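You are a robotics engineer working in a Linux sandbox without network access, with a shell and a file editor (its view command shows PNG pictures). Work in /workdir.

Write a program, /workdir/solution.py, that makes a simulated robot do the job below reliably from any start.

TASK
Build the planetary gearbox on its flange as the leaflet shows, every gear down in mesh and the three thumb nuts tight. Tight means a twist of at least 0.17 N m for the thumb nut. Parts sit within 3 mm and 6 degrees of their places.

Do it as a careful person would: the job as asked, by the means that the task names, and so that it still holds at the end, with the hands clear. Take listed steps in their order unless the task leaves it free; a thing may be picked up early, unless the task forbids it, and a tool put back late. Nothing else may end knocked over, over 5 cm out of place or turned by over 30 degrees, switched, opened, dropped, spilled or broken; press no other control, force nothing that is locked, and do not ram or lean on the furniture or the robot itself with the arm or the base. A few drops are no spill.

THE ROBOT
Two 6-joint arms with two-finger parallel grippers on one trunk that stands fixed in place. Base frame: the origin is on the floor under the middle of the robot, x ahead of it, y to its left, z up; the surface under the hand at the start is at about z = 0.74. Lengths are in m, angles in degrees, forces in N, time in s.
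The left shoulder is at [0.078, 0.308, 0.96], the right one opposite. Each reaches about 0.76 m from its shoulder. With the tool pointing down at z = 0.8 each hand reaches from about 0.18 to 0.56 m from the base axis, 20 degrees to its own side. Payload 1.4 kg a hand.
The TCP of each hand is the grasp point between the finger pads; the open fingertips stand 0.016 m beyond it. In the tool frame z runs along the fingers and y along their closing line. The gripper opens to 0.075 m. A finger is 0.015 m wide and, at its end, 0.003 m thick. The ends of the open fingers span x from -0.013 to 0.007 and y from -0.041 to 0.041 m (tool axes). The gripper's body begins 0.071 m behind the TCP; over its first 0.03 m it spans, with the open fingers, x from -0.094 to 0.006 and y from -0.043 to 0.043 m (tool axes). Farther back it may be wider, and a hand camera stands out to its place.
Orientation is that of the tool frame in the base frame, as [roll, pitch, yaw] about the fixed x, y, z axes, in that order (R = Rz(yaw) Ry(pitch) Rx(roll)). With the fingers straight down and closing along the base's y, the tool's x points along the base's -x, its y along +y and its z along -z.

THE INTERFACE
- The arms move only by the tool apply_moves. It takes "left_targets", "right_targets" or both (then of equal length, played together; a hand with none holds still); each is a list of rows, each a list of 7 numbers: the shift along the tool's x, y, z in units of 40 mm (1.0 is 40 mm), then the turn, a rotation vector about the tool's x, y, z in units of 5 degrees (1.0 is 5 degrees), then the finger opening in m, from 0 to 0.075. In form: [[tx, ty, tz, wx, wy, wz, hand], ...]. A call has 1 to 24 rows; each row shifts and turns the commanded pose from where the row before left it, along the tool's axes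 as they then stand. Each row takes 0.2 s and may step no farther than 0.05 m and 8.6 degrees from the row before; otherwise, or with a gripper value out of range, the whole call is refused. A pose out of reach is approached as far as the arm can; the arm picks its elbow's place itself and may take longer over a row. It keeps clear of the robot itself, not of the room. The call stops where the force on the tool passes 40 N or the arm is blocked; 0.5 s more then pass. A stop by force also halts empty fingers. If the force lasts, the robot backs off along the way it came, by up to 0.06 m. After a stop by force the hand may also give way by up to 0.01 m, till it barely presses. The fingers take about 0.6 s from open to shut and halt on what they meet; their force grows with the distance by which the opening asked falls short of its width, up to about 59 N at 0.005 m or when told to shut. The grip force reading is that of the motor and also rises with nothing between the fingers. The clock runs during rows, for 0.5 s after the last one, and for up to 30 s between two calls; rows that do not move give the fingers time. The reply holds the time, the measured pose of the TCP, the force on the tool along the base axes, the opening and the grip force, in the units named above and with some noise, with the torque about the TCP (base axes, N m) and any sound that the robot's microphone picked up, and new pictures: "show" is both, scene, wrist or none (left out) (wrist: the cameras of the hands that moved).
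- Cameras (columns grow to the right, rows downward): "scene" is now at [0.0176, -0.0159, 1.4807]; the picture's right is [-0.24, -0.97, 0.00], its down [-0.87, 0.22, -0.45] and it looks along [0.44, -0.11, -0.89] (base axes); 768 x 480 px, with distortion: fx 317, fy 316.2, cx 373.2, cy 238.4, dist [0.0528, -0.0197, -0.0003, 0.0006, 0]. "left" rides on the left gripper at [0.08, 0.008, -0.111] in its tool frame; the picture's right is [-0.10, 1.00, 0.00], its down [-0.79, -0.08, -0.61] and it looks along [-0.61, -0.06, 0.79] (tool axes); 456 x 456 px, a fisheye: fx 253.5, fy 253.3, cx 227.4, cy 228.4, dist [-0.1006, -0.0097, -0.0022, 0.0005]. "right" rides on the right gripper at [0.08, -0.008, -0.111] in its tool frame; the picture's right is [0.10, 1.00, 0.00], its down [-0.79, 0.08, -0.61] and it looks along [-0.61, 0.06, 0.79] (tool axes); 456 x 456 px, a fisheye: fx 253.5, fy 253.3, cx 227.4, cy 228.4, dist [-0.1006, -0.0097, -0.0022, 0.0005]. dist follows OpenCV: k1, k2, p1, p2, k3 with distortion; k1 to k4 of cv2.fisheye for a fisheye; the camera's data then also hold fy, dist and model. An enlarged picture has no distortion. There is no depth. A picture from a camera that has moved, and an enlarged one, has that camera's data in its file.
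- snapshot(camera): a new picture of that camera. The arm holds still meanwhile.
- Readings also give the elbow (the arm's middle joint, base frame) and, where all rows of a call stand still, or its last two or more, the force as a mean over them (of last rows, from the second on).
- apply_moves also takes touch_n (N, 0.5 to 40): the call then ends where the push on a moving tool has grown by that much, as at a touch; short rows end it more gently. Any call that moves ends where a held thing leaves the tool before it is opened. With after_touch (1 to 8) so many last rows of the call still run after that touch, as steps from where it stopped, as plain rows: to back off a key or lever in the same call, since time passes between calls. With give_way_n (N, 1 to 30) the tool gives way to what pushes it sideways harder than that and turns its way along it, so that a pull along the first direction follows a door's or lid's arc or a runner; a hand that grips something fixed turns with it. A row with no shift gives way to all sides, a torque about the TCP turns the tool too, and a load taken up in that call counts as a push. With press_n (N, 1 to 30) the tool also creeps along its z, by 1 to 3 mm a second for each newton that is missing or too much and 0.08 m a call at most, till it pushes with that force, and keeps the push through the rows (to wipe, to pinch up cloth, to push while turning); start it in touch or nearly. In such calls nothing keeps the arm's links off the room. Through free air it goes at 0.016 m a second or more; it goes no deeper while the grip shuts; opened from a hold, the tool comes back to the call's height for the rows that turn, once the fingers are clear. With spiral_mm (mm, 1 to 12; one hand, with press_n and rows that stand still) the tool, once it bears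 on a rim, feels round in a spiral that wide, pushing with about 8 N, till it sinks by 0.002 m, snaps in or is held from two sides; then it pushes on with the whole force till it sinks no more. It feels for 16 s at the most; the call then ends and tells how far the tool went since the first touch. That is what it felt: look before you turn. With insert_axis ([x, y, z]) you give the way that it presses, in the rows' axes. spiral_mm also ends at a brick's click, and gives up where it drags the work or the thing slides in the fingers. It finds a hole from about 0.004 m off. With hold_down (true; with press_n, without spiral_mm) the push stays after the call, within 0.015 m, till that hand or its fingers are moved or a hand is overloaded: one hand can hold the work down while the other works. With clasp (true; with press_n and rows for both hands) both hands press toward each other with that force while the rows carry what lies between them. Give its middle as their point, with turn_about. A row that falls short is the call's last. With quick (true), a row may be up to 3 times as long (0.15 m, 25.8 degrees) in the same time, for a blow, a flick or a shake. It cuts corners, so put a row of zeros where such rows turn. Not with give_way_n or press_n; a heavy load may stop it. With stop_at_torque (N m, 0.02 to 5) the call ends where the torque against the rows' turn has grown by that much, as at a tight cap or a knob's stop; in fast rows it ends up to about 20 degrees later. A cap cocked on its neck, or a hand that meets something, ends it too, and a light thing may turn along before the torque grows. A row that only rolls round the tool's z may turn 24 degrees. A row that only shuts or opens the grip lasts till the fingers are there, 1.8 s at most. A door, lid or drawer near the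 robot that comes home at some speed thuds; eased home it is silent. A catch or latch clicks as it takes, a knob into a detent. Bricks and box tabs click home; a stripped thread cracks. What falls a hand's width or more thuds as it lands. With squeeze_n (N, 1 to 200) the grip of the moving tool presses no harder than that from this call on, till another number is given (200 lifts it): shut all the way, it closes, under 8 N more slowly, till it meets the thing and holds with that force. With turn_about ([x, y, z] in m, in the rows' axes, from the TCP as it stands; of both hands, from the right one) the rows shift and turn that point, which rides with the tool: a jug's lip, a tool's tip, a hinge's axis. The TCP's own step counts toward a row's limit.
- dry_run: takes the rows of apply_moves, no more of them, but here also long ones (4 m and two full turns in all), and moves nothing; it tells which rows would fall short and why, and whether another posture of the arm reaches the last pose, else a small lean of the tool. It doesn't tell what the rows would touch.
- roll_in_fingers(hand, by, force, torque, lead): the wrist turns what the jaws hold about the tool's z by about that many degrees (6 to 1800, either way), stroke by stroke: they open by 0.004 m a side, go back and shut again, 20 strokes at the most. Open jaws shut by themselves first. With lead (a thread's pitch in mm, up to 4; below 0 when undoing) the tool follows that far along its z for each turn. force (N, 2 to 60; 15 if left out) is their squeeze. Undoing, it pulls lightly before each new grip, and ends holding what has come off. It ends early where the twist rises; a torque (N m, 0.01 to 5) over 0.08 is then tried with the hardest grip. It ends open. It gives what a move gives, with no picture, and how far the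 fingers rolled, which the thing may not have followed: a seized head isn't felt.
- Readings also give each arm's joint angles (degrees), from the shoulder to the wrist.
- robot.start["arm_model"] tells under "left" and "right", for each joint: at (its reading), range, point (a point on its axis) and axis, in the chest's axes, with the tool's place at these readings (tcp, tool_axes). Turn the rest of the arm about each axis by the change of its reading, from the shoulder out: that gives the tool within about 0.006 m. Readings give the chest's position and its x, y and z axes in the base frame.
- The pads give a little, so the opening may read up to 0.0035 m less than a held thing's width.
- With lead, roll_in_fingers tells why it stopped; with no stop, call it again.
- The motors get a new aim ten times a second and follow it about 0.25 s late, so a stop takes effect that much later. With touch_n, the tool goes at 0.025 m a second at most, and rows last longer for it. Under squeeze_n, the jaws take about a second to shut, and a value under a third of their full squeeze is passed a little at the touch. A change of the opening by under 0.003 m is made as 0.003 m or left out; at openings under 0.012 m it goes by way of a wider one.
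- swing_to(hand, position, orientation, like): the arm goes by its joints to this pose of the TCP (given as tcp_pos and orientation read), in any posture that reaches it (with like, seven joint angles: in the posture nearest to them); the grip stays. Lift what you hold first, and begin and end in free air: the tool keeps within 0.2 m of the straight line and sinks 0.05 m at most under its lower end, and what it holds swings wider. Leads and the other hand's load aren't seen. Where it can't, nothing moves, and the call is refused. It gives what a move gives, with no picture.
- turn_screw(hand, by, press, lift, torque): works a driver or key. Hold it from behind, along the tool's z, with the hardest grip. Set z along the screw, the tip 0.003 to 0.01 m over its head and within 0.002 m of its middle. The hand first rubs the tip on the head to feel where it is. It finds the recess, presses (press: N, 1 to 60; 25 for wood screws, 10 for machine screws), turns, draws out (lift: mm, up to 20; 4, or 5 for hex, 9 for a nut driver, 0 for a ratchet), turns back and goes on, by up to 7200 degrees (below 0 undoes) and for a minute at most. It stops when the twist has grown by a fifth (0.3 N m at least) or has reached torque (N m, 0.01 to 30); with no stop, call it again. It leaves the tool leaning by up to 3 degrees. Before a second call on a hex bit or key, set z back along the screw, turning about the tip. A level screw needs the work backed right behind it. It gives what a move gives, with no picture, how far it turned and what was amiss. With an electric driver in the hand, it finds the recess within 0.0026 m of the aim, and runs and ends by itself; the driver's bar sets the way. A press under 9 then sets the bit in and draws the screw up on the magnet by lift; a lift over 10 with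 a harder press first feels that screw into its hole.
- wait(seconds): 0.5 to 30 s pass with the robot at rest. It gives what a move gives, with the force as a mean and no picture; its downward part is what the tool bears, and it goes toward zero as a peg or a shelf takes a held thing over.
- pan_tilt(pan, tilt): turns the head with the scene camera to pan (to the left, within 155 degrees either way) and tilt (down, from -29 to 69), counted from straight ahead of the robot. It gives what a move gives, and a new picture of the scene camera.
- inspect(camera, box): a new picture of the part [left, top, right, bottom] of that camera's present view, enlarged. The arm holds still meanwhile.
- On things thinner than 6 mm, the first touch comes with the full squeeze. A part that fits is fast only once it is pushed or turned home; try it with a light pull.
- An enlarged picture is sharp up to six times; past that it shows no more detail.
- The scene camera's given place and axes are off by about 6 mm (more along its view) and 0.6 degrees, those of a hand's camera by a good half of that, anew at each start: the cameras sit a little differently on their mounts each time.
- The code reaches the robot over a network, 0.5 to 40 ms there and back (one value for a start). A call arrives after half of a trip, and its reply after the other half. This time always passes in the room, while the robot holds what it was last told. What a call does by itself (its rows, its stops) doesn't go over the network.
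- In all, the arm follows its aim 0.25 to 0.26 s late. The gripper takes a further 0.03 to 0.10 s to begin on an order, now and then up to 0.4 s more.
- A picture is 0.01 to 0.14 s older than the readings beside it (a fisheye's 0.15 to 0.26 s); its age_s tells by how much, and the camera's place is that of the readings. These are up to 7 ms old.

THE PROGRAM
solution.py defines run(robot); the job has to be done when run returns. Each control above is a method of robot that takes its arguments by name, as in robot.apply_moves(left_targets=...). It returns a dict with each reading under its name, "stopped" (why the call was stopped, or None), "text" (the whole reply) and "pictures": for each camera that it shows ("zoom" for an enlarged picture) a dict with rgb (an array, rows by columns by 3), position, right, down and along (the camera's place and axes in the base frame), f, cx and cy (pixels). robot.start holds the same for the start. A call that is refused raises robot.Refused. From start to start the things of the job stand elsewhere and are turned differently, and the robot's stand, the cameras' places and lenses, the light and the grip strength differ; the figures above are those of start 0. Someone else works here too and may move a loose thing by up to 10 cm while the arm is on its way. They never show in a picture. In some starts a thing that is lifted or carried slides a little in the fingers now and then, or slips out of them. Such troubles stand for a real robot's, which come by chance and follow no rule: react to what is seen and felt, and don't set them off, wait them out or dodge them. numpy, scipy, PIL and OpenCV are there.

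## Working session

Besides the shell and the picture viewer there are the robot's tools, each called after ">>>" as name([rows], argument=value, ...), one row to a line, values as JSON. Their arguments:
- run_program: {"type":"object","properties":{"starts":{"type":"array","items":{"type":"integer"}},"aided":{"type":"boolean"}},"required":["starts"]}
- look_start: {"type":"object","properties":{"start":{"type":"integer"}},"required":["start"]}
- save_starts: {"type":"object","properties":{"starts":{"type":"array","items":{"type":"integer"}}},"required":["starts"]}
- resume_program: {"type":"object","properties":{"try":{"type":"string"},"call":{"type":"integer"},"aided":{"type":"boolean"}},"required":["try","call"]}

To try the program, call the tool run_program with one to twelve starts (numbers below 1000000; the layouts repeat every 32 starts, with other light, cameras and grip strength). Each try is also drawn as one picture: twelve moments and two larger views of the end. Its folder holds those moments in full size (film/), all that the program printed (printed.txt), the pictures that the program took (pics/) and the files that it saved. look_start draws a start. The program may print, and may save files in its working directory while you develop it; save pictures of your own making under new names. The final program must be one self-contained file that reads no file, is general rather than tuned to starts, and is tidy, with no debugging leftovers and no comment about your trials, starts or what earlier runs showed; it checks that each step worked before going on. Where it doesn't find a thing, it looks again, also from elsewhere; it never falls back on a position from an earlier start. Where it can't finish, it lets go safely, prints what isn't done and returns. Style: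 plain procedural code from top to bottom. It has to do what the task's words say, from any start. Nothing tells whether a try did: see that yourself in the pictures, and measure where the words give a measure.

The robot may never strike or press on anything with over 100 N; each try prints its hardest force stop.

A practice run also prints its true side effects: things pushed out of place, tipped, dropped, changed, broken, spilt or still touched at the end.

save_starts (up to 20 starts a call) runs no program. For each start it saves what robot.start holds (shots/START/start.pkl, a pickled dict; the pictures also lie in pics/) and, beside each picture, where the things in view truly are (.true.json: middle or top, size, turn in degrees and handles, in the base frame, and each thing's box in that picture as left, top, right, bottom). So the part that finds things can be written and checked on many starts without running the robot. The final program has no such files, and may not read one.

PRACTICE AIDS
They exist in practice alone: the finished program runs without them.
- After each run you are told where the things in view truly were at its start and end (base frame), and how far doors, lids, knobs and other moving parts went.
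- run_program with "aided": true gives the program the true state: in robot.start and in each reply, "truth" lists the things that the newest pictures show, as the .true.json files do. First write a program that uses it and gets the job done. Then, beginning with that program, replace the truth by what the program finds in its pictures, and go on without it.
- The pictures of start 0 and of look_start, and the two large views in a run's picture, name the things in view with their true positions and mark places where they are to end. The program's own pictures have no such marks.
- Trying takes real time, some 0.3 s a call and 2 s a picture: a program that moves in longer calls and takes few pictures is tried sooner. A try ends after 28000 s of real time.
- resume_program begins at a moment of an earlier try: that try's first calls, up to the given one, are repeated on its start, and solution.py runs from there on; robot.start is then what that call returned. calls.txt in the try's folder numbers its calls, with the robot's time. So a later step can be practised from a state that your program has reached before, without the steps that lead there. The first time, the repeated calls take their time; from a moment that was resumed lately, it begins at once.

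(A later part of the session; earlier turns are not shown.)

View /workdir/runs/001_start0/pics/006_zoom.png

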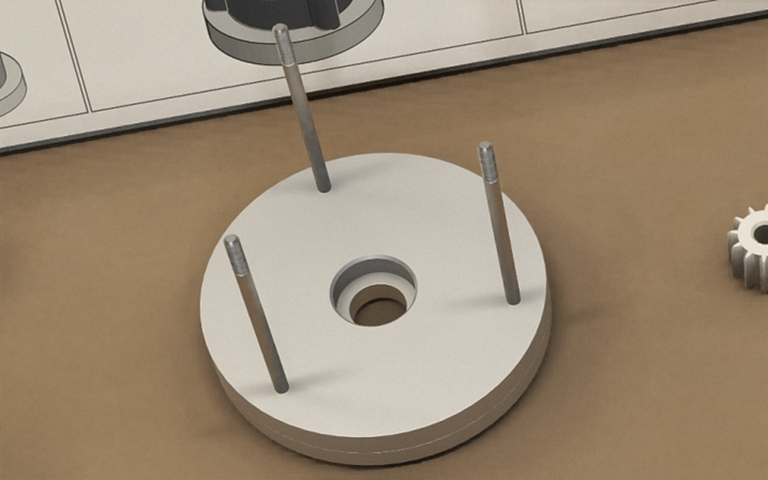

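View /workdir/runs/001_start0/pics/007_zoom.png

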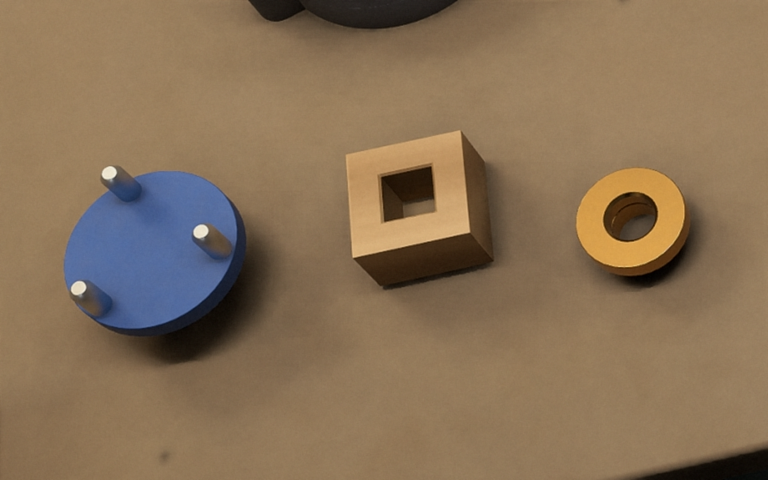

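View /workdir/runs/001_start0/pics/008_zoom.png

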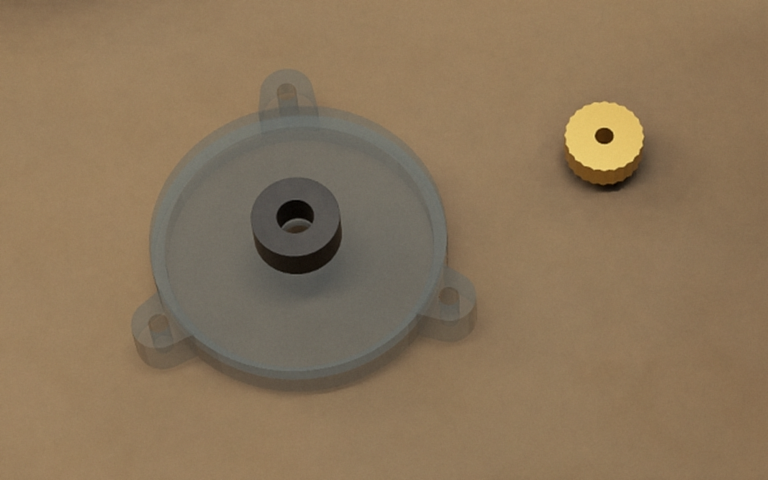

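View /workdir/runs/001_start0/pics/009_zoom.png

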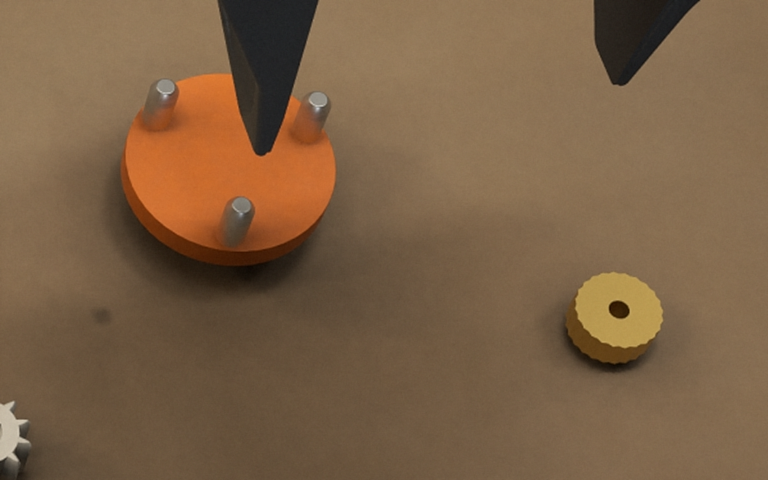

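View /workdir/runs/001_start0/pics/010_zoom.png

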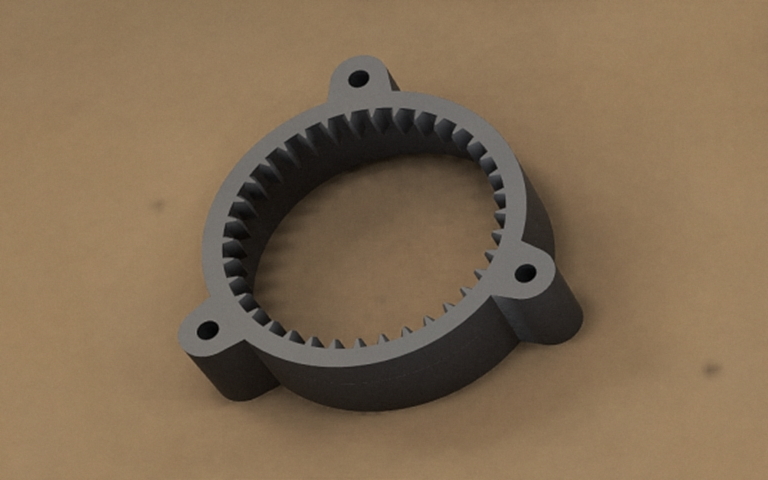

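View /workdir/runs/001_start0/film.png

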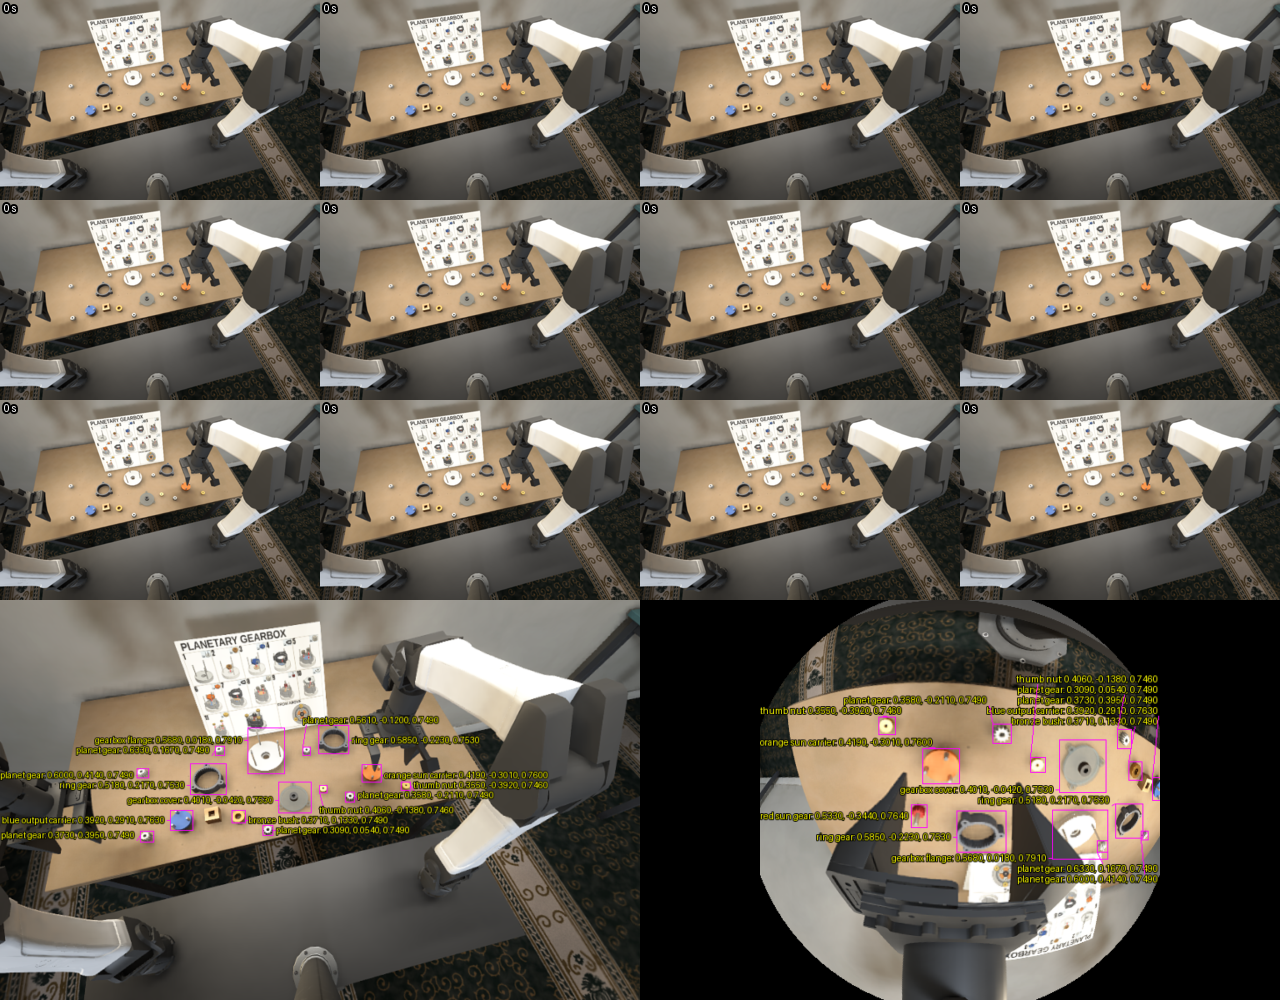

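```bash
cd /workdir; cat > /tmp/m.py <<'EOF'
import cv2, numpy as np, json, pickle
ims=[]
for s in range(12):
    d=pickle.load(open(f'shots/{s}/start.pkl','rb'))
    im=d['pictures']['scene']['rgb'][:,:,::-1].copy()
    cv2.putText(im,str(s),(10,30),0,1,(0,255,255),2)
    ims.append(im)
    t=json.load(open(f'shots/{s}/pics/000_scene.true.json'))
    print(s, d['left_tcp_pos'], d['right_tcp_pos'], d['head pan, tilt'], d['chest position'], d['pictures']['scene']['position'],d['pictures']['scene']['f'])
    print('   ', '; '.join(f"{x['name'].replace('gearbox ','').replace(' gear','').replace(' output carrier','').replace(' sun carrier','').replace('thumb ','').replace('bronze ','')} {x['centre']} {x['yaw']:.0f}" for x in t['things']))
for k in range(2):
    a=ims[k*6:k*6+6]
    cv2.imwrite(f'/tmp/mont{k}.png',np.vstack([np.hstack(a[i*2:i*2+2]) for i in range(3)]))
EOF
python3 /tmp/m.py
```

```text
0 [0.29, 0.4156, 0.9608] [0.3237, -0.2726, 0.9611] [-14.1, 63.2] [0.0, -0.0001, 0.96] [ 0.0176 -0.0159  1.4807] 317.0
    flange [0.568, 0.018, 0.791] 42; bush [0.371, 0.133, 0.749] 156; blue [0.392, 0.291, 0.763] 165; orange [0.419, -0.301, 0.76] -49; ring [0.518, 0.217, 0.753] 28; planet [0.633, 0.167, 0.749] -30; planet [0.373, 0.395, 0.749] -77; planet [0.6, 0.414, 0.749] -66; ring [0.585, -0.223, 0.753] -112; planet [0.561, -0.12, 0.749] -46; planet [0.309, 0.054, 0.749] -70; planet [0.358, -0.211, 0.749] 151; red sun [0.533, -0.344, 0.764] 177; cover [0.401, -0.042, 0.753] -98; nut [0.406, -0.138, 0.746] -30; nut [0.355, -0.392, 0.746] -120
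1 [0.2776, 0.442, 0.9946] [0.2881, -0.1661, 0.9962] [8.9, 56.0] [-0.0001, -0.0001, 0.9599] [0.0275 0.0115 1.4895] 394.2
    flange [0.609, 0.05, 0.791] -90; bush [0.452, 0.333, 0.749] 10; blue [0.656, 0.17, 0.763] 6; orange [0.54, -0.307, 0.76] -87; ring [0.44, 0.439, 0.753] 94; planet [0.621, 0.266, 0.749] 3; planet [0.567, 0.386, 0.749] -123; planet [0.525, 0.257, 0.749] -117; ring [0.642, -0.114, 0.753] -25; planet [0.654, -0.221, 0.749] 17; planet [0.533, -0.149, 0.749] 143; planet [0.451, -0.259, 0.749] -47; red sun [0.48, -0.095, 0.764] -118; cover [0.415, 0.122, 0.753] -28; nut [0.506, -0.389, 0.746] -47; nut [0.552, -0.24, 0.746] 7
2 [0.2811, 0.4387, 0.9955] [0.294, -0.158, 0.9967] [6.6, 60.6] [0.0001, -0.0, 0.9599] [0.0224 0.0079 1.4837] 296.9
    flange [0.507, 0.029, 0.791] -85; bush [0.401, 0.35, 0.749] 41; blue [0.33, 0.176, 0.761] 154; orange [0.435, -0.159, 0.76] -179; ring [0.528, 0.18, 0.753] -152; planet [0.544, 0.413, 0.749] 21; planet [0.528, 0.296, 0.749] -2; planet [0.435, 0.45, 0.749] -122; ring [0.545, -0.134, 0.753] 18; planet [0.648, -0.202, 0.749] -134; planet [0.297, -0.165, 0.749] 50; planet [0.35, -0.03, 0.749] -60; red sun [0.42, -0.085, 0.764] 160; cover [0.316, 0.07, 0.753] -82; nut [0.464, -0.35, 0.746] 91; nut [0.485, -0.3, 0.746] 100
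3 [0.3125, 0.1171, 0.9992] [0.2602, -0.084, 1.0089] [-0.4, 61.3] [0.0, -0.0001, 0.96] [ 2.2000e-02 -5.0000e-04  1.4829e+00] 365.1
    flange [0.465, 0.041, 0.791] 86; bush [0.551, 0.349, 0.749] -115; blue [0.399, 0.176, 0.763] 135; orange [0.389, -0.371, 0.76] -57; ring [0.558, 0.239, 0.753] -72; planet [0.323, 0.32, 0.749] 19; planet [0.451, 0.491, 0.749] -170; planet [0.3, 0.37, 0.749] 83; ring [0.464, -0.143, 0.753] 96; planet [0.422, -0.24, 0.749] -58; planet [0.368, -0.11, 0.749] -172; planet [0.565, -0.227, 0.749] 113; red sun [0.289, 0.189, 0.764] 1; cover [0.309, 0.058, 0.753] -74; nut [0.622, -0.045, 0.746] 171; nut [0.299, -0.135, 0.746] -57
4 [0.269, 0.0492, 0.998] [0.3095, -0.2449, 0.997] [4.7, 60.6] [0.0, -0.0001, 0.9598] [0.0226 0.0057 1.4838] 299.9
    flange [0.474, 0.05, 0.791] -90; bush [0.319, 0.181, 0.749] 111; blue [0.405, 0.417, 0.763] 163; orange [0.498, -0.269, 0.76] 116; ring [0.455, 0.199, 0.753] 166; planet [0.403, 0.308, 0.749] -143; planet [0.571, 0.294, 0.749] -94; planet [0.616, 0.111, 0.749] -50; ring [0.541, -0.099, 0.753] 127; planet [0.369, -0.327, 0.749] 131; planet [0.34, -0.086, 0.749] -141; planet [0.391, -0.167, 0.749] 152; red sun [0.353, -0.268, 0.764] -170; cover [0.307, 0.025, 0.753] -88; nut [0.535, -0.366, 0.746] -164; nut [0.649, -0.256, 0.746] -118
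5 [0.2788, 0.4314, 0.9606] [0.331, -0.2143, 0.9989] [12.3, 61.3] [0.0001, 0.0, 0.9599] [0.0204 0.0145 1.4829] 326.5
    flange [0.494, 0.093, 0.791] -35; bush [0.292, 0.435, 0.749] 148; blue [0.381, 0.357, 0.761] 149; orange [0.396, -0.317, 0.76] -72; ring [0.497, 0.25, 0.753] -91; planet [0.576, 0.349, 0.749] 95; planet [0.299, 0.194, 0.749] -163; planet [0.349, 0.207, 0.749] -18; ring [0.468, -0.082, 0.753] -33; planet [0.578, -0.087, 0.749] 170; planet [0.28, -0.085, 0.749] 23; planet [0.393, -0.187, 0.749] -161; red sun [0.3, -0.147, 0.764] 145; cover [0.322, 0.072, 0.753] -67; nut [0.604, -0.188, 0.746] 4; nut [0.396, -0.236, 0.746] -22
6 [0.2687, 0.0405, 0.9985] [0.2894, -0.1638, 1.0194] [-0.2, 60.8] [-0.0, -0.0, 0.96] [ 2.2600e-02 -3.0000e-04  1.4835e+00] 316.0
    flange [0.504, 0.058, 0.791] -70; bush [0.39, 0.184, 0.749] -66; blue [0.553, 0.419, 0.763] 128; orange [0.305, -0.325, 0.76] -93; ring [0.505, 0.229, 0.753] -84; planet [0.288, 0.215, 0.749] 155; planet [0.284, 0.157, 0.749] 102; planet [0.408, 0.452, 0.749] -2; ring [0.501, -0.128, 0.753] -90; planet [0.418, -0.134, 0.749] -99; red sun [0.343, -0.124, 0.764] 124; cover [0.33, 0.061, 0.753] -93; nut [0.394, -0.067, 0.746] -86; nut [0.326, -0.058, 0.746] -14; nut [0.428, -0.326, 0.746] 81; carrier holder [0.344, 0.255, 0.753] -90
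7 [0.2992, 0.3982, 0.9598] [0.3125, -0.2406, 1.0237] [-19.2, 55.3] [-0.0002, 0.0, 0.9599] [ 0.025  -0.0246  1.4904] 295.5
    flange [0.57, -0.131, 0.791] -19; bush [0.535, 0.257, 0.749] -174; blue [0.617, 0.08, 0.763] -159; orange [0.341, 0.01, 0.76] 4; ring [0.508, 0.043, 0.753] 174; planet [0.482, 0.198, 0.749] 89; planet [0.343, 0.302, 0.749] 126; planet [0.516, 0.145, 0.749] -34; ring [0.482, -0.307, 0.753] 86; planet [0.373, -0.35, 0.749] -152; planet [0.5, -0.533, 0.749] 111; planet [0.478, -0.401, 0.749] 16; red sun [0.585, -0.376, 0.764] 100; cover [0.406, -0.12, 0.753] -139; nut [0.466, -0.465, 0.746] 7; nut [0.377, -0.26, 0.746] -132
8 [0.3083, 0.1218, 0.9991] [0.3004, -0.145, 0.9623] [14.0, 61.1] [-0.0001, -0.0001, 0.9599] [0.0202 0.0165 1.4832] 292.8
    flange [0.526, 0.085, 0.791] 112; bush [0.426, 0.455, 0.749] 78; blue [0.5, 0.38, 0.763] -7; orange [0.303, -0.078, 0.76] -93; ring [0.551, 0.241, 0.753] -105; planet [0.442, 0.296, 0.749] -151; planet [0.403, 0.165, 0.749] 6; planet [0.623, 0.405, 0.749] 87; ring [0.516, -0.069, 0.753] 102; planet [0.312, -0.002, 0.749] 26; planet [0.404, -0.005, 0.749] -149; planet [0.463, -0.247, 0.749] -57; red sun [0.465, -0.187, 0.764] 171; cover [0.3, 0.131, 0.753] -34; nut [0.574, -0.318, 0.746] 115; nut [0.355, -0.153, 0.746] 161
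9 [0.2945, 0.4111, 0.961] [0.3518, -0.2901, 0.9623] [-4.2, 56.6] [-0.0003, 0.0, 0.96] [ 0.0274 -0.0055  1.4888] 355.8
    flange [0.612, -0.006, 0.791] -74; bush [0.4, 0.27, 0.749] -41; blue [0.448, 0.197, 0.761] 100; orange [0.523, -0.475, 0.76] 174; ring [0.653, 0.153, 0.753] -62; planet [0.418, 0.11, 0.749] -171; planet [0.715, 0.327, 0.749] -125; planet [0.5, 0.229, 0.749] 46; ring [0.591, -0.168, 0.753] -179; planet [0.655, -0.297, 0.749] -46; planet [0.432, -0.249, 0.749] 90; planet [0.502, -0.089, 0.749] -4; red sun [0.55, -0.349, 0.764] 26; cover [0.393, -0.066, 0.753] -35; nut [0.538, -0.399, 0.746] 179; nut [0.473, -0.183, 0.746] -71
10 [0.2985, 0.4013, 1.0005] [0.3442, -0.2382, 0.9625] [-14.1, 50.2] [0.0002, -0.0001, 0.9602] [ 0.0322 -0.0196  1.4974] 367.3
    flange [0.589, -0.034, 0.791] 34; bush [0.415, 0.042, 0.749] 178; blue [0.374, 0.205, 0.763] 136; orange [0.485, -0.216, 0.76] -102; ring [0.548, 0.133, 0.753] -102; planet [0.556, 0.261, 0.749] -66; planet [0.534, 0.355, 0.749] -128; planet [0.679, 0.243, 0.749] 2; ring [0.592, -0.271, 0.753] -180; planet [0.609, -0.553, 0.749] 24; planet [0.511, -0.503, 0.749] -56; planet [0.412, -0.22, 0.749] 99; red sun [0.448, -0.295, 0.764] -81; cover [0.434, -0.068, 0.753] -91; nut [0.46, -0.342, 0.746] 127; nut [0.686, -0.339, 0.746] 177
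11 [0.3057, 0.3036, 0.9926] [0.3136, -0.4319, 0.9964] [-21.0, 62.1] [0.0, 0.0002, 0.96] [ 0.0165 -0.024   1.482 ] 297.7
    flange [0.472, -0.075, 0.791] -95; bush [0.454, 0.196, 0.749] 123; blue [0.548, 0.187, 0.763] 110; orange [0.452, -0.539, 0.76] -59; ring [0.513, 0.076, 0.753] -7; planet [0.285, 0.158, 0.749] -50; planet [0.576, -0.035, 0.749] 55; planet [0.42, 0.113, 0.749] 103; ring [0.451, -0.266, 0.753] 6; planet [0.578, -0.496, 0.749] 22; planet [0.356, -0.185, 0.749] 149; planet [0.359, -0.255, 0.749] -53; red sun [0.542, -0.415, 0.764] 127; cover [0.318, -0.039, 0.753] -116; nut [0.308, -0.346, 0.746] 15; nut [0.392, -0.375, 0.746] -126
```

View /tmp/mont0.png

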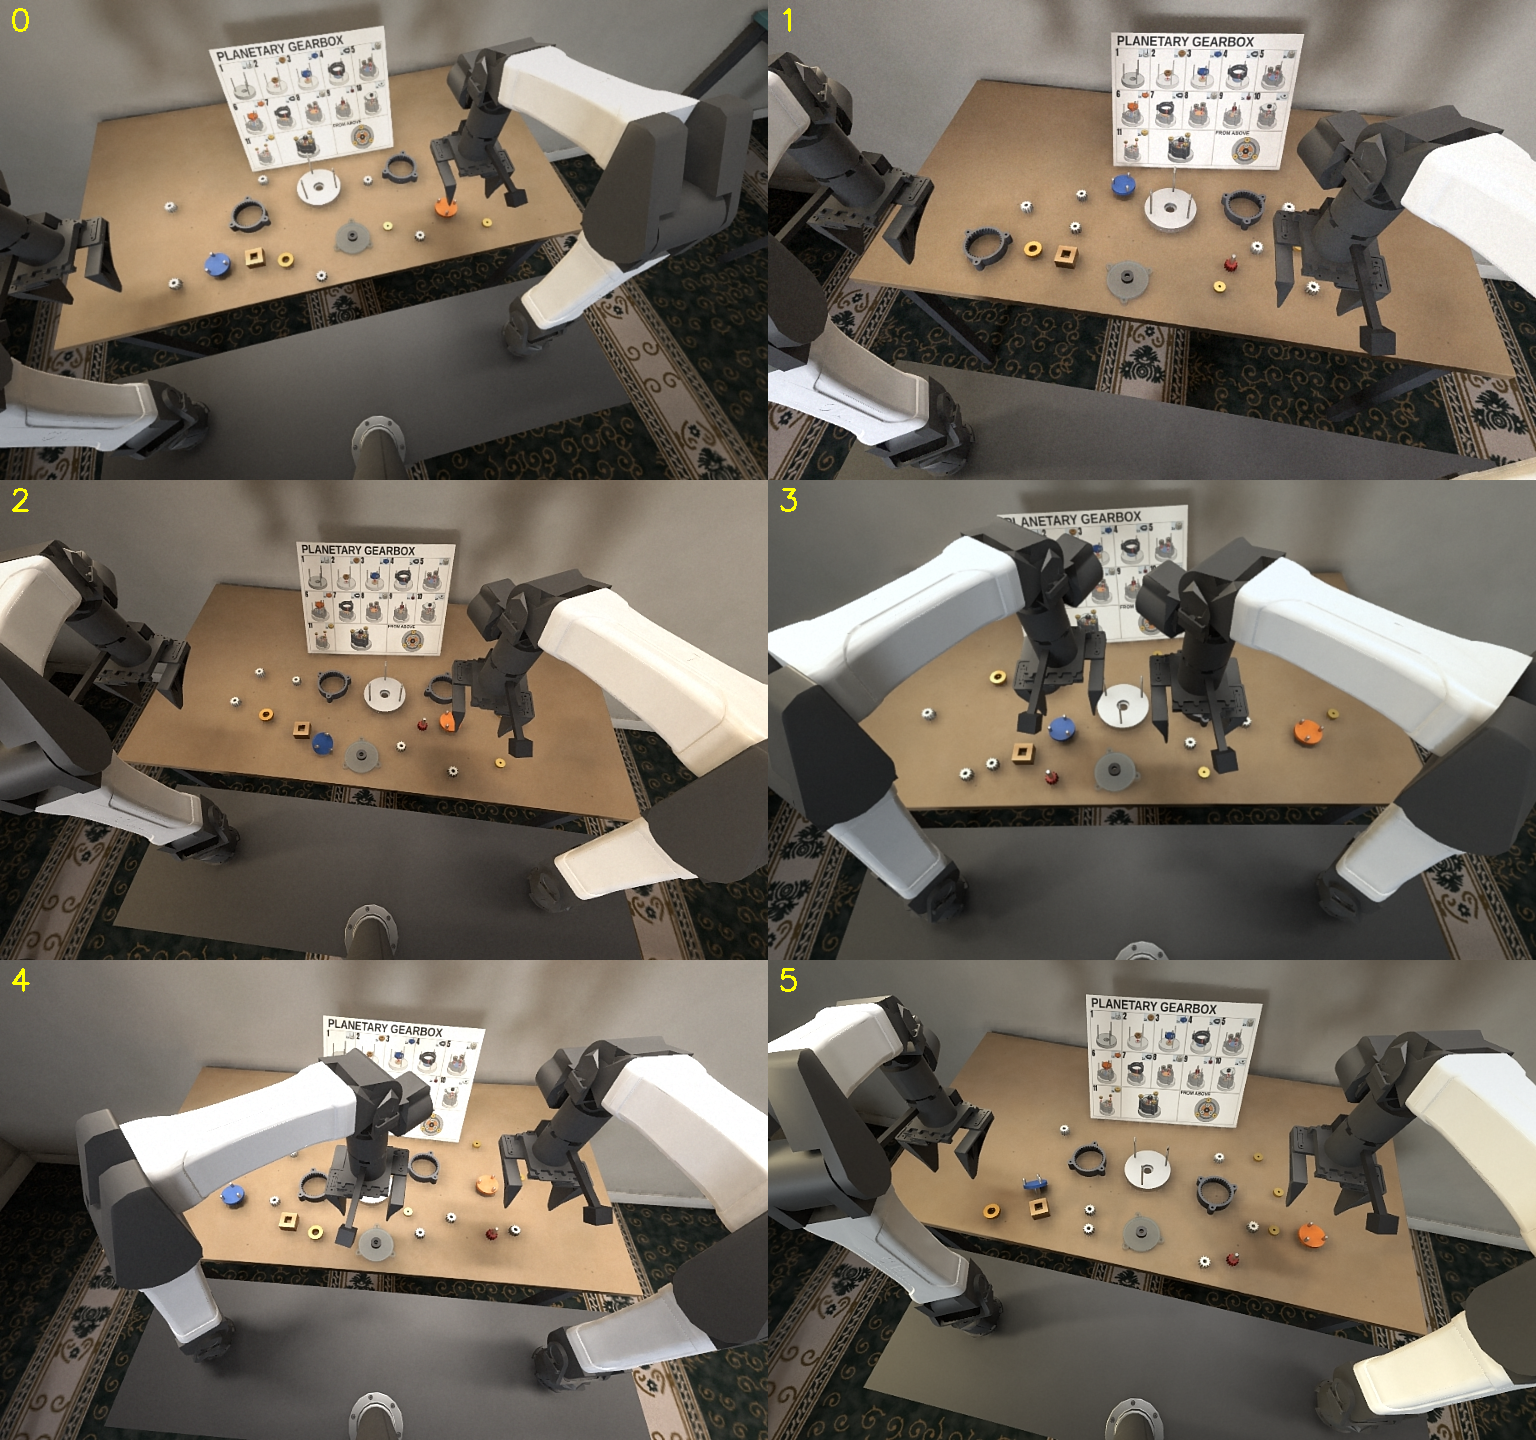

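View /tmp/mont1.png

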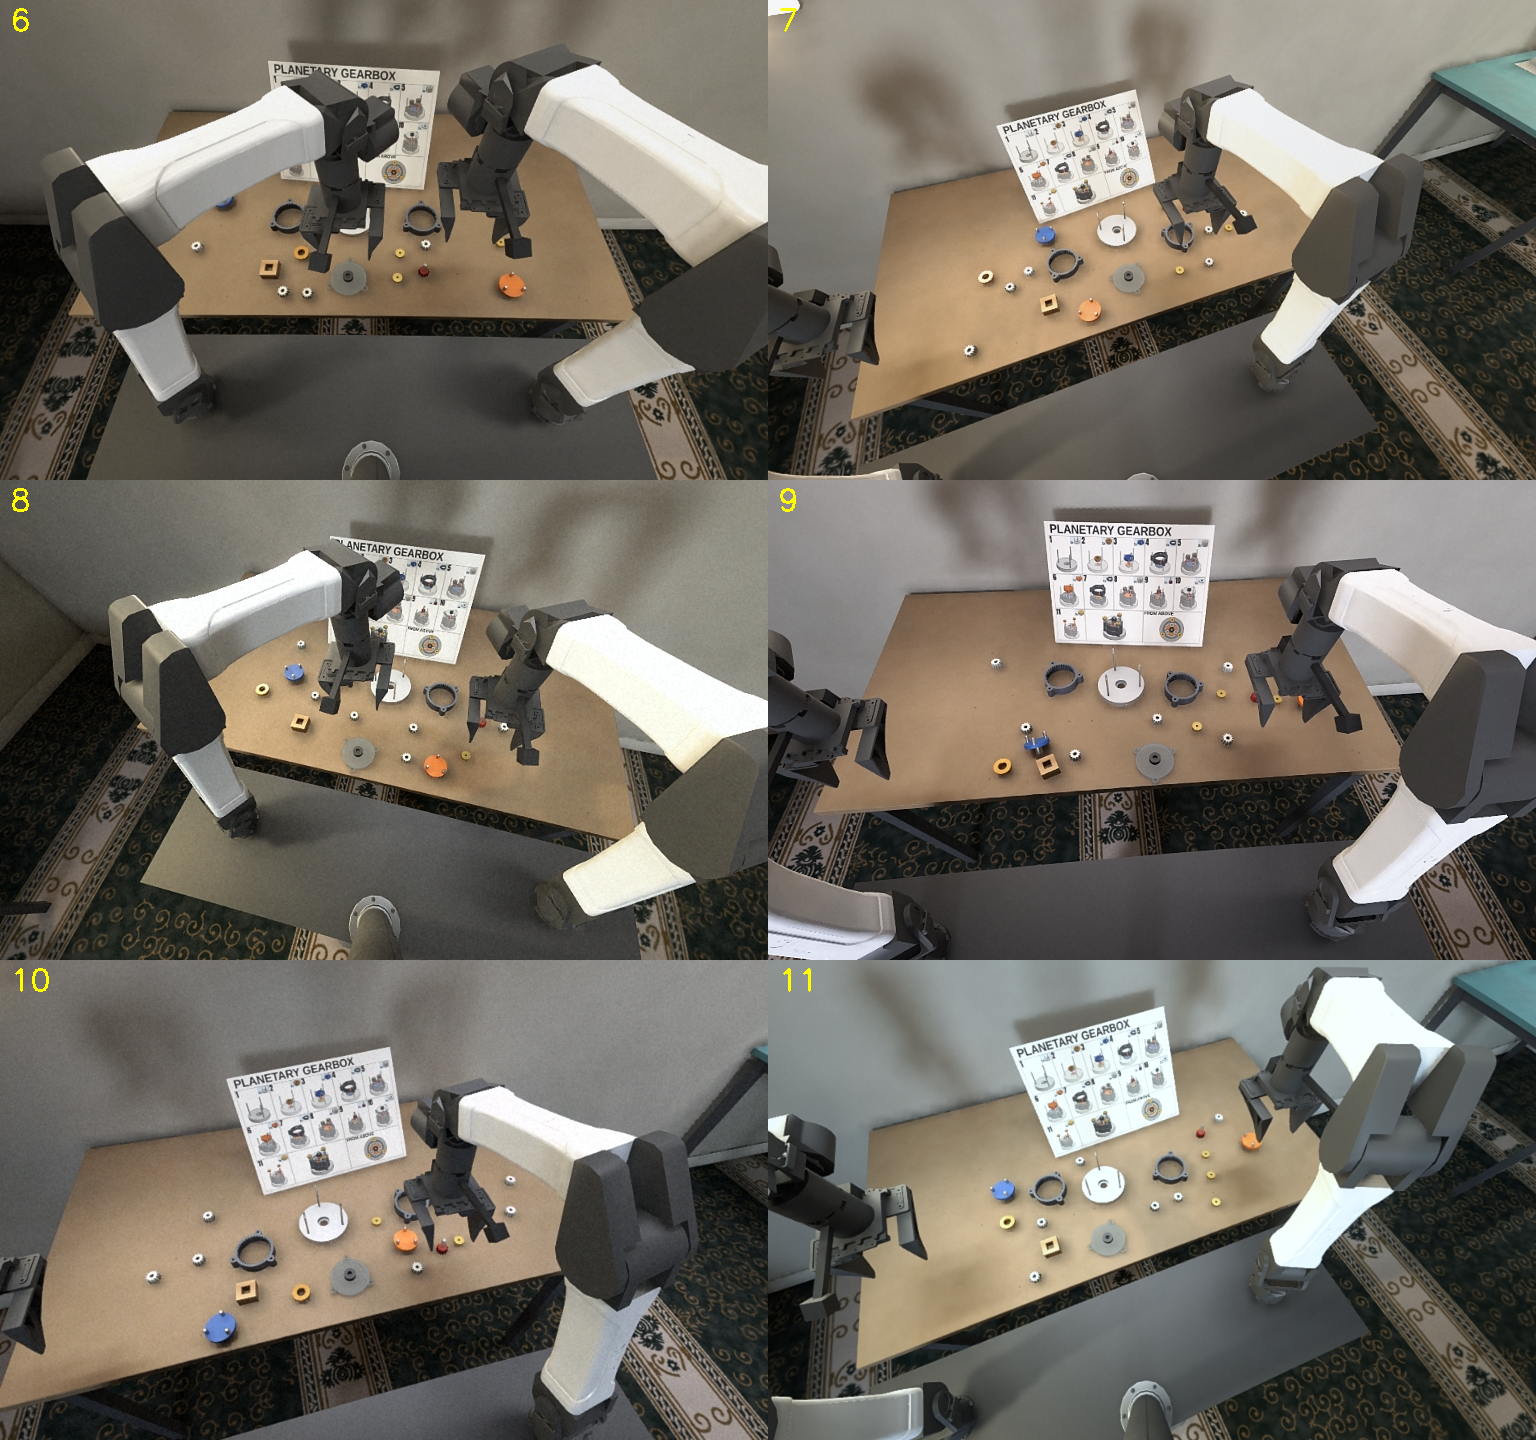

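```bash
cd /workdir; grep -o '"name": "blue[^}]*}' shots/*/pics/000_scene.true.json | cut -c1-230;  grep -ho '"name": "carrier[^}]*}' shots/*/pics/*.true.json | cut -c1-230 | head -3; cat shots/*/pics/*.true.json | grep -o '"name": "[^"]*"' | sort | uniq -c
mkdir -p dev; cat > solution.py <<'EOF'
import numpy as np, cv2, time
from scipy.spatial.transform import Rotation as Rot
def pose(r,h):
    return np.array(r[h+'_tcp_pos']), Rot.from_euler('xyz',r[h+'_orientation'],degrees=True).as_matrix()
def run(robot):
    r=robot.start
    h='right'
    p0,R0=pose(r,h)
    cp,cR=p0.copy(),R0.copy()
    def go(rows,tag,**k):
        nonlocal cp,cR
        t0=time.time()
        r=robot.apply_moves(right_targets=rows,**k)
        for w in rows:
            cp=cp+cR@np.array(w[:3])*0.04; cR=cR@Rot.from_rotvec(np.radians(np.array(w[3:6])*5)).as_matrix()
        p,R=pose(r,h)
        print(tag,'t',r['t'],'cmd',np.round((cp-p0)*1000,1),'got',np.round((p-p0)*1000,1),'err',np.round((p-cp)*1000,1),'rot',np.round(Rot.from_matrix(R@cR.T).as_rotvec(degrees=True),2),'F',r[h+'_wrist_force'],r[h+'_moment'],r['stopped'],r[h+'_joint angles'])
        return r
    z=[0,0,0,0,0,0,.075]
    r=go([z],'zero'); print(r['text']); print(r.keys())
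    for i in range(3): go([z],'zero')
    for ax in range(3):
        for s in (1,-1):
            for i in range(8):
                w=list(z); w[ax]=s*0.001/0.04
                go([w],f'ax{ax} {s}')
    go([[0,0,1,0,0,0,.075]]*3,'down')
    go([z]*3,'zero')
    r=robot.wait(seconds=3); print(r['text'])
    go([[-1,0,0,0,0,0,.075]]*3,'fwd')
    go([z]*3,'zero')
    go([[0,1,0,0,0,0,.075]]*3,'left')
    go([z]*3,'zero')
    print(robot.dry_run(right_targets=[[-1,0,0,0,0,0,.075]]*6))
    go([[0,-1,0,0,0,0,.075]]*3,'right')
    go([[0,0,-1,0,0,0,.075]]*1,'up')
    for i in range(6): go([[0,0,0,0,0,.2,.075]],'yaw')
    for i in range(6): go([[0,0,0,0,0,-.2,.075]],'yaw')
    for i in range(6): go([[0,0,0,0,.2,0,.075]],'pitch')
    for i in range(6): go([[0,0,0,0,-.2,0,.075]],'pitch')
    for i in range(6): go([[0,0,0,.2,0,0,.075]],'roll')
    for i in range(6): go([[0,0,0,-.2,0,0,.075]],'roll')
EOF
```

```text
shots/0/pics/000_scene.true.json:"name": "blue output carrier", "centre": [0.392, 0.291, 0.763], "size": [0.058, 0.058, 0.046], "yaw": 165.0, "tilt": 0, "foot_top_z": [0.74, 0.786], "box": [204, 252, 231, 276]}
shots/1/pics/000_scene.true.json:"name": "blue output carrier", "centre": [0.656, 0.17, 0.763], "size": [0.058, 0.058, 0.046], "yaw": 6.0, "tilt": 0, "foot_top_z": [0.74, 0.786], "box": [344, 172, 368, 195]}
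shots/10/pics/000_scene.true.json:"name": "blue output carrier", "centre": [0.374, 0.205, 0.763], "size": [0.058, 0.058, 0.046], "yaw": 136.0, "tilt": 0, "foot_top_z": [0.74, 0.786], "box": [202, 350, 236, 384]}
shots/11/pics/000_scene.true.json:"name": "blue output carrier", "centre": [0.548, 0.187, 0.763], "size": [0.058, 0.058, 0.046], "yaw": 110.0, "tilt": 0, "foot_top_z": [0.74, 0.786], "box": [222, 219, 247, 240]}
shots/2/pics/000_scene.true.json:"name": "blue output carrier", "centre": [0.33, 0.176, 0.761], "size": [0.058, 0.058, 0.046], "yaw": 154.0, "tilt": 44, "foot_top_z": [0.722, 0.8], "box": [312, 252, 333, 274]}
shots/3/pics/000_scene.true.json:"name": "blue output carrier", "centre": [0.399, 0.176, 0.763], "size": [0.058, 0.058, 0.046], "yaw": 135.0, "tilt": 0, "foot_top_z": [0.74, 0.786], "box": [279, 234, 307, 262]}
shots/4/pics/000_scene.true.json:"name": "blue output carrier", "centre": [0.405, 0.417, 0.763], "size": [0.058, 0.058, 0.046], "yaw": 163.0, "tilt": 0, "foot_top_z": [0.74, 0.786], "box": [219, 222, 244, 245]}
shots/5/pics/000_scene.true.json:"name": "blue output carrier", "centre": [0.381, 0.357, 0.761], "size": [0.058, 0.058, 0.046], "yaw": 149.0, "tilt": 44, "foot_top_z": [0.716, 0.806], "box": [254, 213, 280, 234]}
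shots/6/pics/000_scene.true.json:"name": "blue output carrier", "centre": [0.553, 0.419, 0.763], "size": [0.058, 0.058, 0.046], "yaw": 128.0, "tilt": 0, "foot_top_z": [0.74, 0.786], "box": [216, 196, 233, 208]}
shots/7/pics/000_scene.true.json:"name": "blue output carrier", "centre": [0.617, 0.08, 0.763], "size": [0.058, 0.058, 0.046], "yaw": -159.0, "tilt": 0, "foot_top_z": [0.74, 0.786], "box": [267, 226, 287, 243]}
shots/8/pics/000_scene.true.json:"name": "blue output carrier", "centre": [0.5, 0.38, 0.763], "size": [0.058, 0.058, 0.046], "yaw": -7.0, "tilt": 0, "foot_top_z": [0.74, 0.786], "box": [284, 183, 304, 201]}
shots/9/pics/000_scene.true.json:"name": "blue output carrier", "centre": [0.448, 0.197, 0.761], "size": [0.058, 0.058, 0.046], "yaw": 100.0, "tilt": 44, "foot_top_z": [0.722, 0.8], "box": [256, 251, 282, 275]}
"name": "carrier holder", "centre": [0.344, 0.255, 0.753], "size": [0.04, 0.04, 0.027], "yaw": -90.0, "tilt": 0, "foot_top_z": [0.74, 0.767], "box": [348, 147, 380, 182]}
"name": "carrier holder", "centre": [0.344, 0.255, 0.753], "size": [0.04, 0.04, 0.027], "yaw": -90.0, "tilt": 0, "foot_top_z": [0.74, 0.767], "box": [400, 168, 424, 195]}
"name": "carrier holder", "centre": [0.344, 0.255, 0.753], "size": [0.04, 0.04, 0.027], "yaw": -90.0, "tilt": 0, "foot_top_z": [0.74, 0.767], "box": [259, 260, 282, 279]}
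     36 "name": "blue output carrier"
     36 "name": "bronze bush"
      3 "name": "carrier holder"
     36 "name": "gearbox cover"
     36 "name": "gearbox flange"
     36 "name": "orange sun carrier"
    210 "name": "planet gear"
     36 "name": "red sun gear"
     72 "name": "ring gear"
     75 "name": "thumb nut"
```

>>> run_program(starts=[0], aided=true)

```text
start 0: the program ran to its end; ended at 75 s after 98 calls; force stops 0; side effects: none; picture: runs/003_start0/film.png
truly, at the start (base frame, m): gearbox flange middle [0.568, 0.018, 0.791], turned 42.0 degrees; bronze bush middle [0.371, 0.133, 0.749], turned 156.0 degrees; blue output carrier middle [0.392, 0.291, 0.763], turned 165.0 degrees; orange sun carrier middle [0.419, -0.301, 0.76], turned -49.0 degrees; ring gear middle [0.518, 0.217, 0.753], turned 28.0 degrees; planet gear middle [0.633, 0.167, 0.749], turned -30.0 degrees; planet gear middle [0.373, 0.395, 0.749], turned -77.0 degrees; planet gear middle [0.6, 0.414, 0.749], turned -66.0 degrees; ring gear middle [0.585, -0.223, 0.753], turned -112.0 degrees; planet gear middle [0.561, -0.12, 0.749], turned -46.0 degrees; planet gear middle [0.309, 0.054, 0.749], turned -70.0 degrees; planet gear middle [0.358, -0.211, 0.749], turned 151.0 degrees; red sun gear middle [0.533, -0.344, 0.764], turned 177.0 degrees; gearbox cover middle [0.401, -0.042, 0.753], turned -98.0 degrees; thumb nut middle [0.406, -0.138, 0.746], turned -30.0 degrees; thumb nut middle [0.355, -0.392, 0.746], turned -120.0 degrees
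truly, at the end (base frame, m): gearbox flange middle [0.568, 0.018, 0.791], turned 42.0 degrees; bronze bush middle [0.371, 0.133, 0.749], turned 156.0 degrees; blue output carrier middle [0.392, 0.291, 0.763], turned 165.0 degrees; orange sun carrier middle [0.419, -0.301, 0.76], turned -49.0 degrees; ring gear middle [0.518, 0.217, 0.753], turned 28.0 degrees; planet gear middle [0.633, 0.167, 0.749], turned -30.0 degrees; planet gear middle [0.373, 0.395, 0.749], turned -77.0 degrees; planet gear middle [0.6, 0.414, 0.749], turned -66.0 degrees; ring gear middle [0.585, -0.223, 0.753], turned -112.0 degrees; planet gear middle [0.561, -0.12, 0.749], turned -46.0 degrees; planet gear middle [0.309, 0.054, 0.749], turned -70.0 degrees; planet gear middle [0.358, -0.211, 0.749], turned 151.0 degrees; red sun gear middle [0.533, -0.344, 0.764], turned 177.0 degrees; gearbox cover middle [0.401, -0.042, 0.753], turned -98.0 degrees; thumb nut middle [0.406, -0.138, 0.746], turned -30.0 degrees; thumb nut middle [0.355, -0.392, 0.746], turned -120.0 degrees
4, 39.8, 0.0, 75.3, 67.4, 89.3, 3.7]
pitch t 66.5 cmd [120.3   1.4 -79.6] got [117.2   0.3 -85.3] err [-3.1 -1.1 -5.7] rot [-0.1  1.7 -0.4] F [8.2, 1.4, 0.3] [-0.02, 0.02, -0.01] None [3.5, 38.7, 0.0, 76.7, 66.0, 89.3, 3.7]
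roll t 67.2 cmd [120.3   1.4 -79.6] got [118.6   0.4 -85.3] err [-1.7 -1.  -5.7] rot [ 0.7   1.3  -0.41] F [5.9, -0.4, -0.6] [0.09, 0.02, -0.02] None [3.5, 38.6, 0.0, 76.8, 65.7, 89.6, 3.7]
roll t 68.1 cmd [120.3   1.4 -79.6] got [118.4   0.7 -85.3] err [-1.9 -0.7 -5.7] rot [ 0.9   1.3  -0.01] F [5.3, -0.1, 0.2] [0.05, 0.05, 0.03] None [3.9, 38.6, 0.0, 76.8, 65.7, 90.3, 3.7]
roll t 68.8 cmd [120.3   1.4 -79.6] got [118.3   0.5 -85.3] err [-2.  -0.9 -5.7] rot [0.79 1.3  0.09] F [2.4, -0.5, -0.5] [0.05, -0.02, 0.05] None [4.3, 38.6, 0.0, 76.8, 65.7, 91.5, 4.0]
roll t 69.5 cmd [120.3   1.4 -79.6] got [ 1.185e+02 -1.000e-01 -8.530e+01] err [-1.8 -1.5 -5.7] rot [0.99 1.21 0.19] F [2.9, 0.0, 1.0] [0.1, 0.02, 0.05] None [4.6, 38.6, 0.0, 76.8, 65.7, 92.3, 4.1]
roll t 70.2 cmd [120.3   1.4 -79.6] got [118.5  -0.7 -85.1] err [-1.8 -2.1 -5.5] rot [ 1.    1.1  -0.01] F [2.7, 0.1, -0.5] [0.07, 0.03, 0.07] None [4.9, 38.6, 0.0, 76.8, 65.7, 93.2, 4.7]
roll t 70.9 cmd [120.3   1.4 -79.6] got [118.6   0.4 -85. ] err [-1.7 -1.  -5.4] rot [0.7 1.  0.1] F [0.7, -0.4, -0.6] [0.09, 0.01, 0.07] None [5.5, 38.6, 0.0, 76.8, 65.7, 94.5, 5.2]
roll t 71.6 cmd [120.3   1.4 -79.6] got [ 1.188e+02 -1.000e-01 -8.490e+01] err [-1.5 -1.5 -5.3] rot [-0.4  0.9 -0.1] F [3.5, 0.0, -1.2] [-0.02, 0.0, -0.02] None [5.5, 38.6, 0.0, 76.8, 65.7, 94.7, 5.4]
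roll t 72.3 cmd [120.3   1.4 -79.6] got [118.8   0.  -85. ] err [-1.5 -1.4 -5.4] rot [-0.9  0.9 -0.2] F [3.7, 1.2, 0.0] [-0.08, 0.03, -0.05] None [5.3, 38.6, 0.0, 76.8, 65.7, 94.2, 5.4]
roll t 73.1 cmd [120.3   1.4 -79.6] got [118.5   2.8 -85.2] err [-1.8  1.4 -5.6] rot [-0.9  1.  -0.3] F [5.5, 1.0, -0.2] [-0.12, 0.03, -0.02] None [5.2, 38.6, 0.0, 76.9, 65.6, 93.1, 5.3]
roll t 73.8 cmd [120.3   1.4 -79.6] got [118.4   2.3 -85.2] err [-1.9  0.9 -5.6] rot [-0.9   1.1   0.01] F [5.1, 1.8, 0.6] [-0.01, 0.03, -0.06] None [4.8, 38.6, 0.0, 76.9, 65.7, 92.1, 4.6]
roll t 74.5 cmd [120.3   1.4 -79.6] got [118.6   1.3 -85.2] err [-1.7 -0.1 -5.6] rot [-0.8   1.2  -0.19] F [5.3, 1.8, -0.8] [-0.07, 0.05, -0.04] None [4.2, 38.6, 0.0, 76.9, 65.6, 91.0, 4.2]
roll t 75.2 cmd [120.3   1.4 -79.6] got [118.9   1.5 -85.2] err [-1.4  0.1 -5.6] rot [-1.2   1.1  -0.29] F [7.8, 1.4, 1.4] [-0.07, 0.05, -0.08] None [4.0, 38.5, 0.0, 76.9, 65.5, 90.4, 4.1]
```

```bash
cd /workdir; cat runs/002_start0/printed.txt | cut -c1-700
```

```text
cat: runs/002_start0/printed.txt: No such file or directory
```

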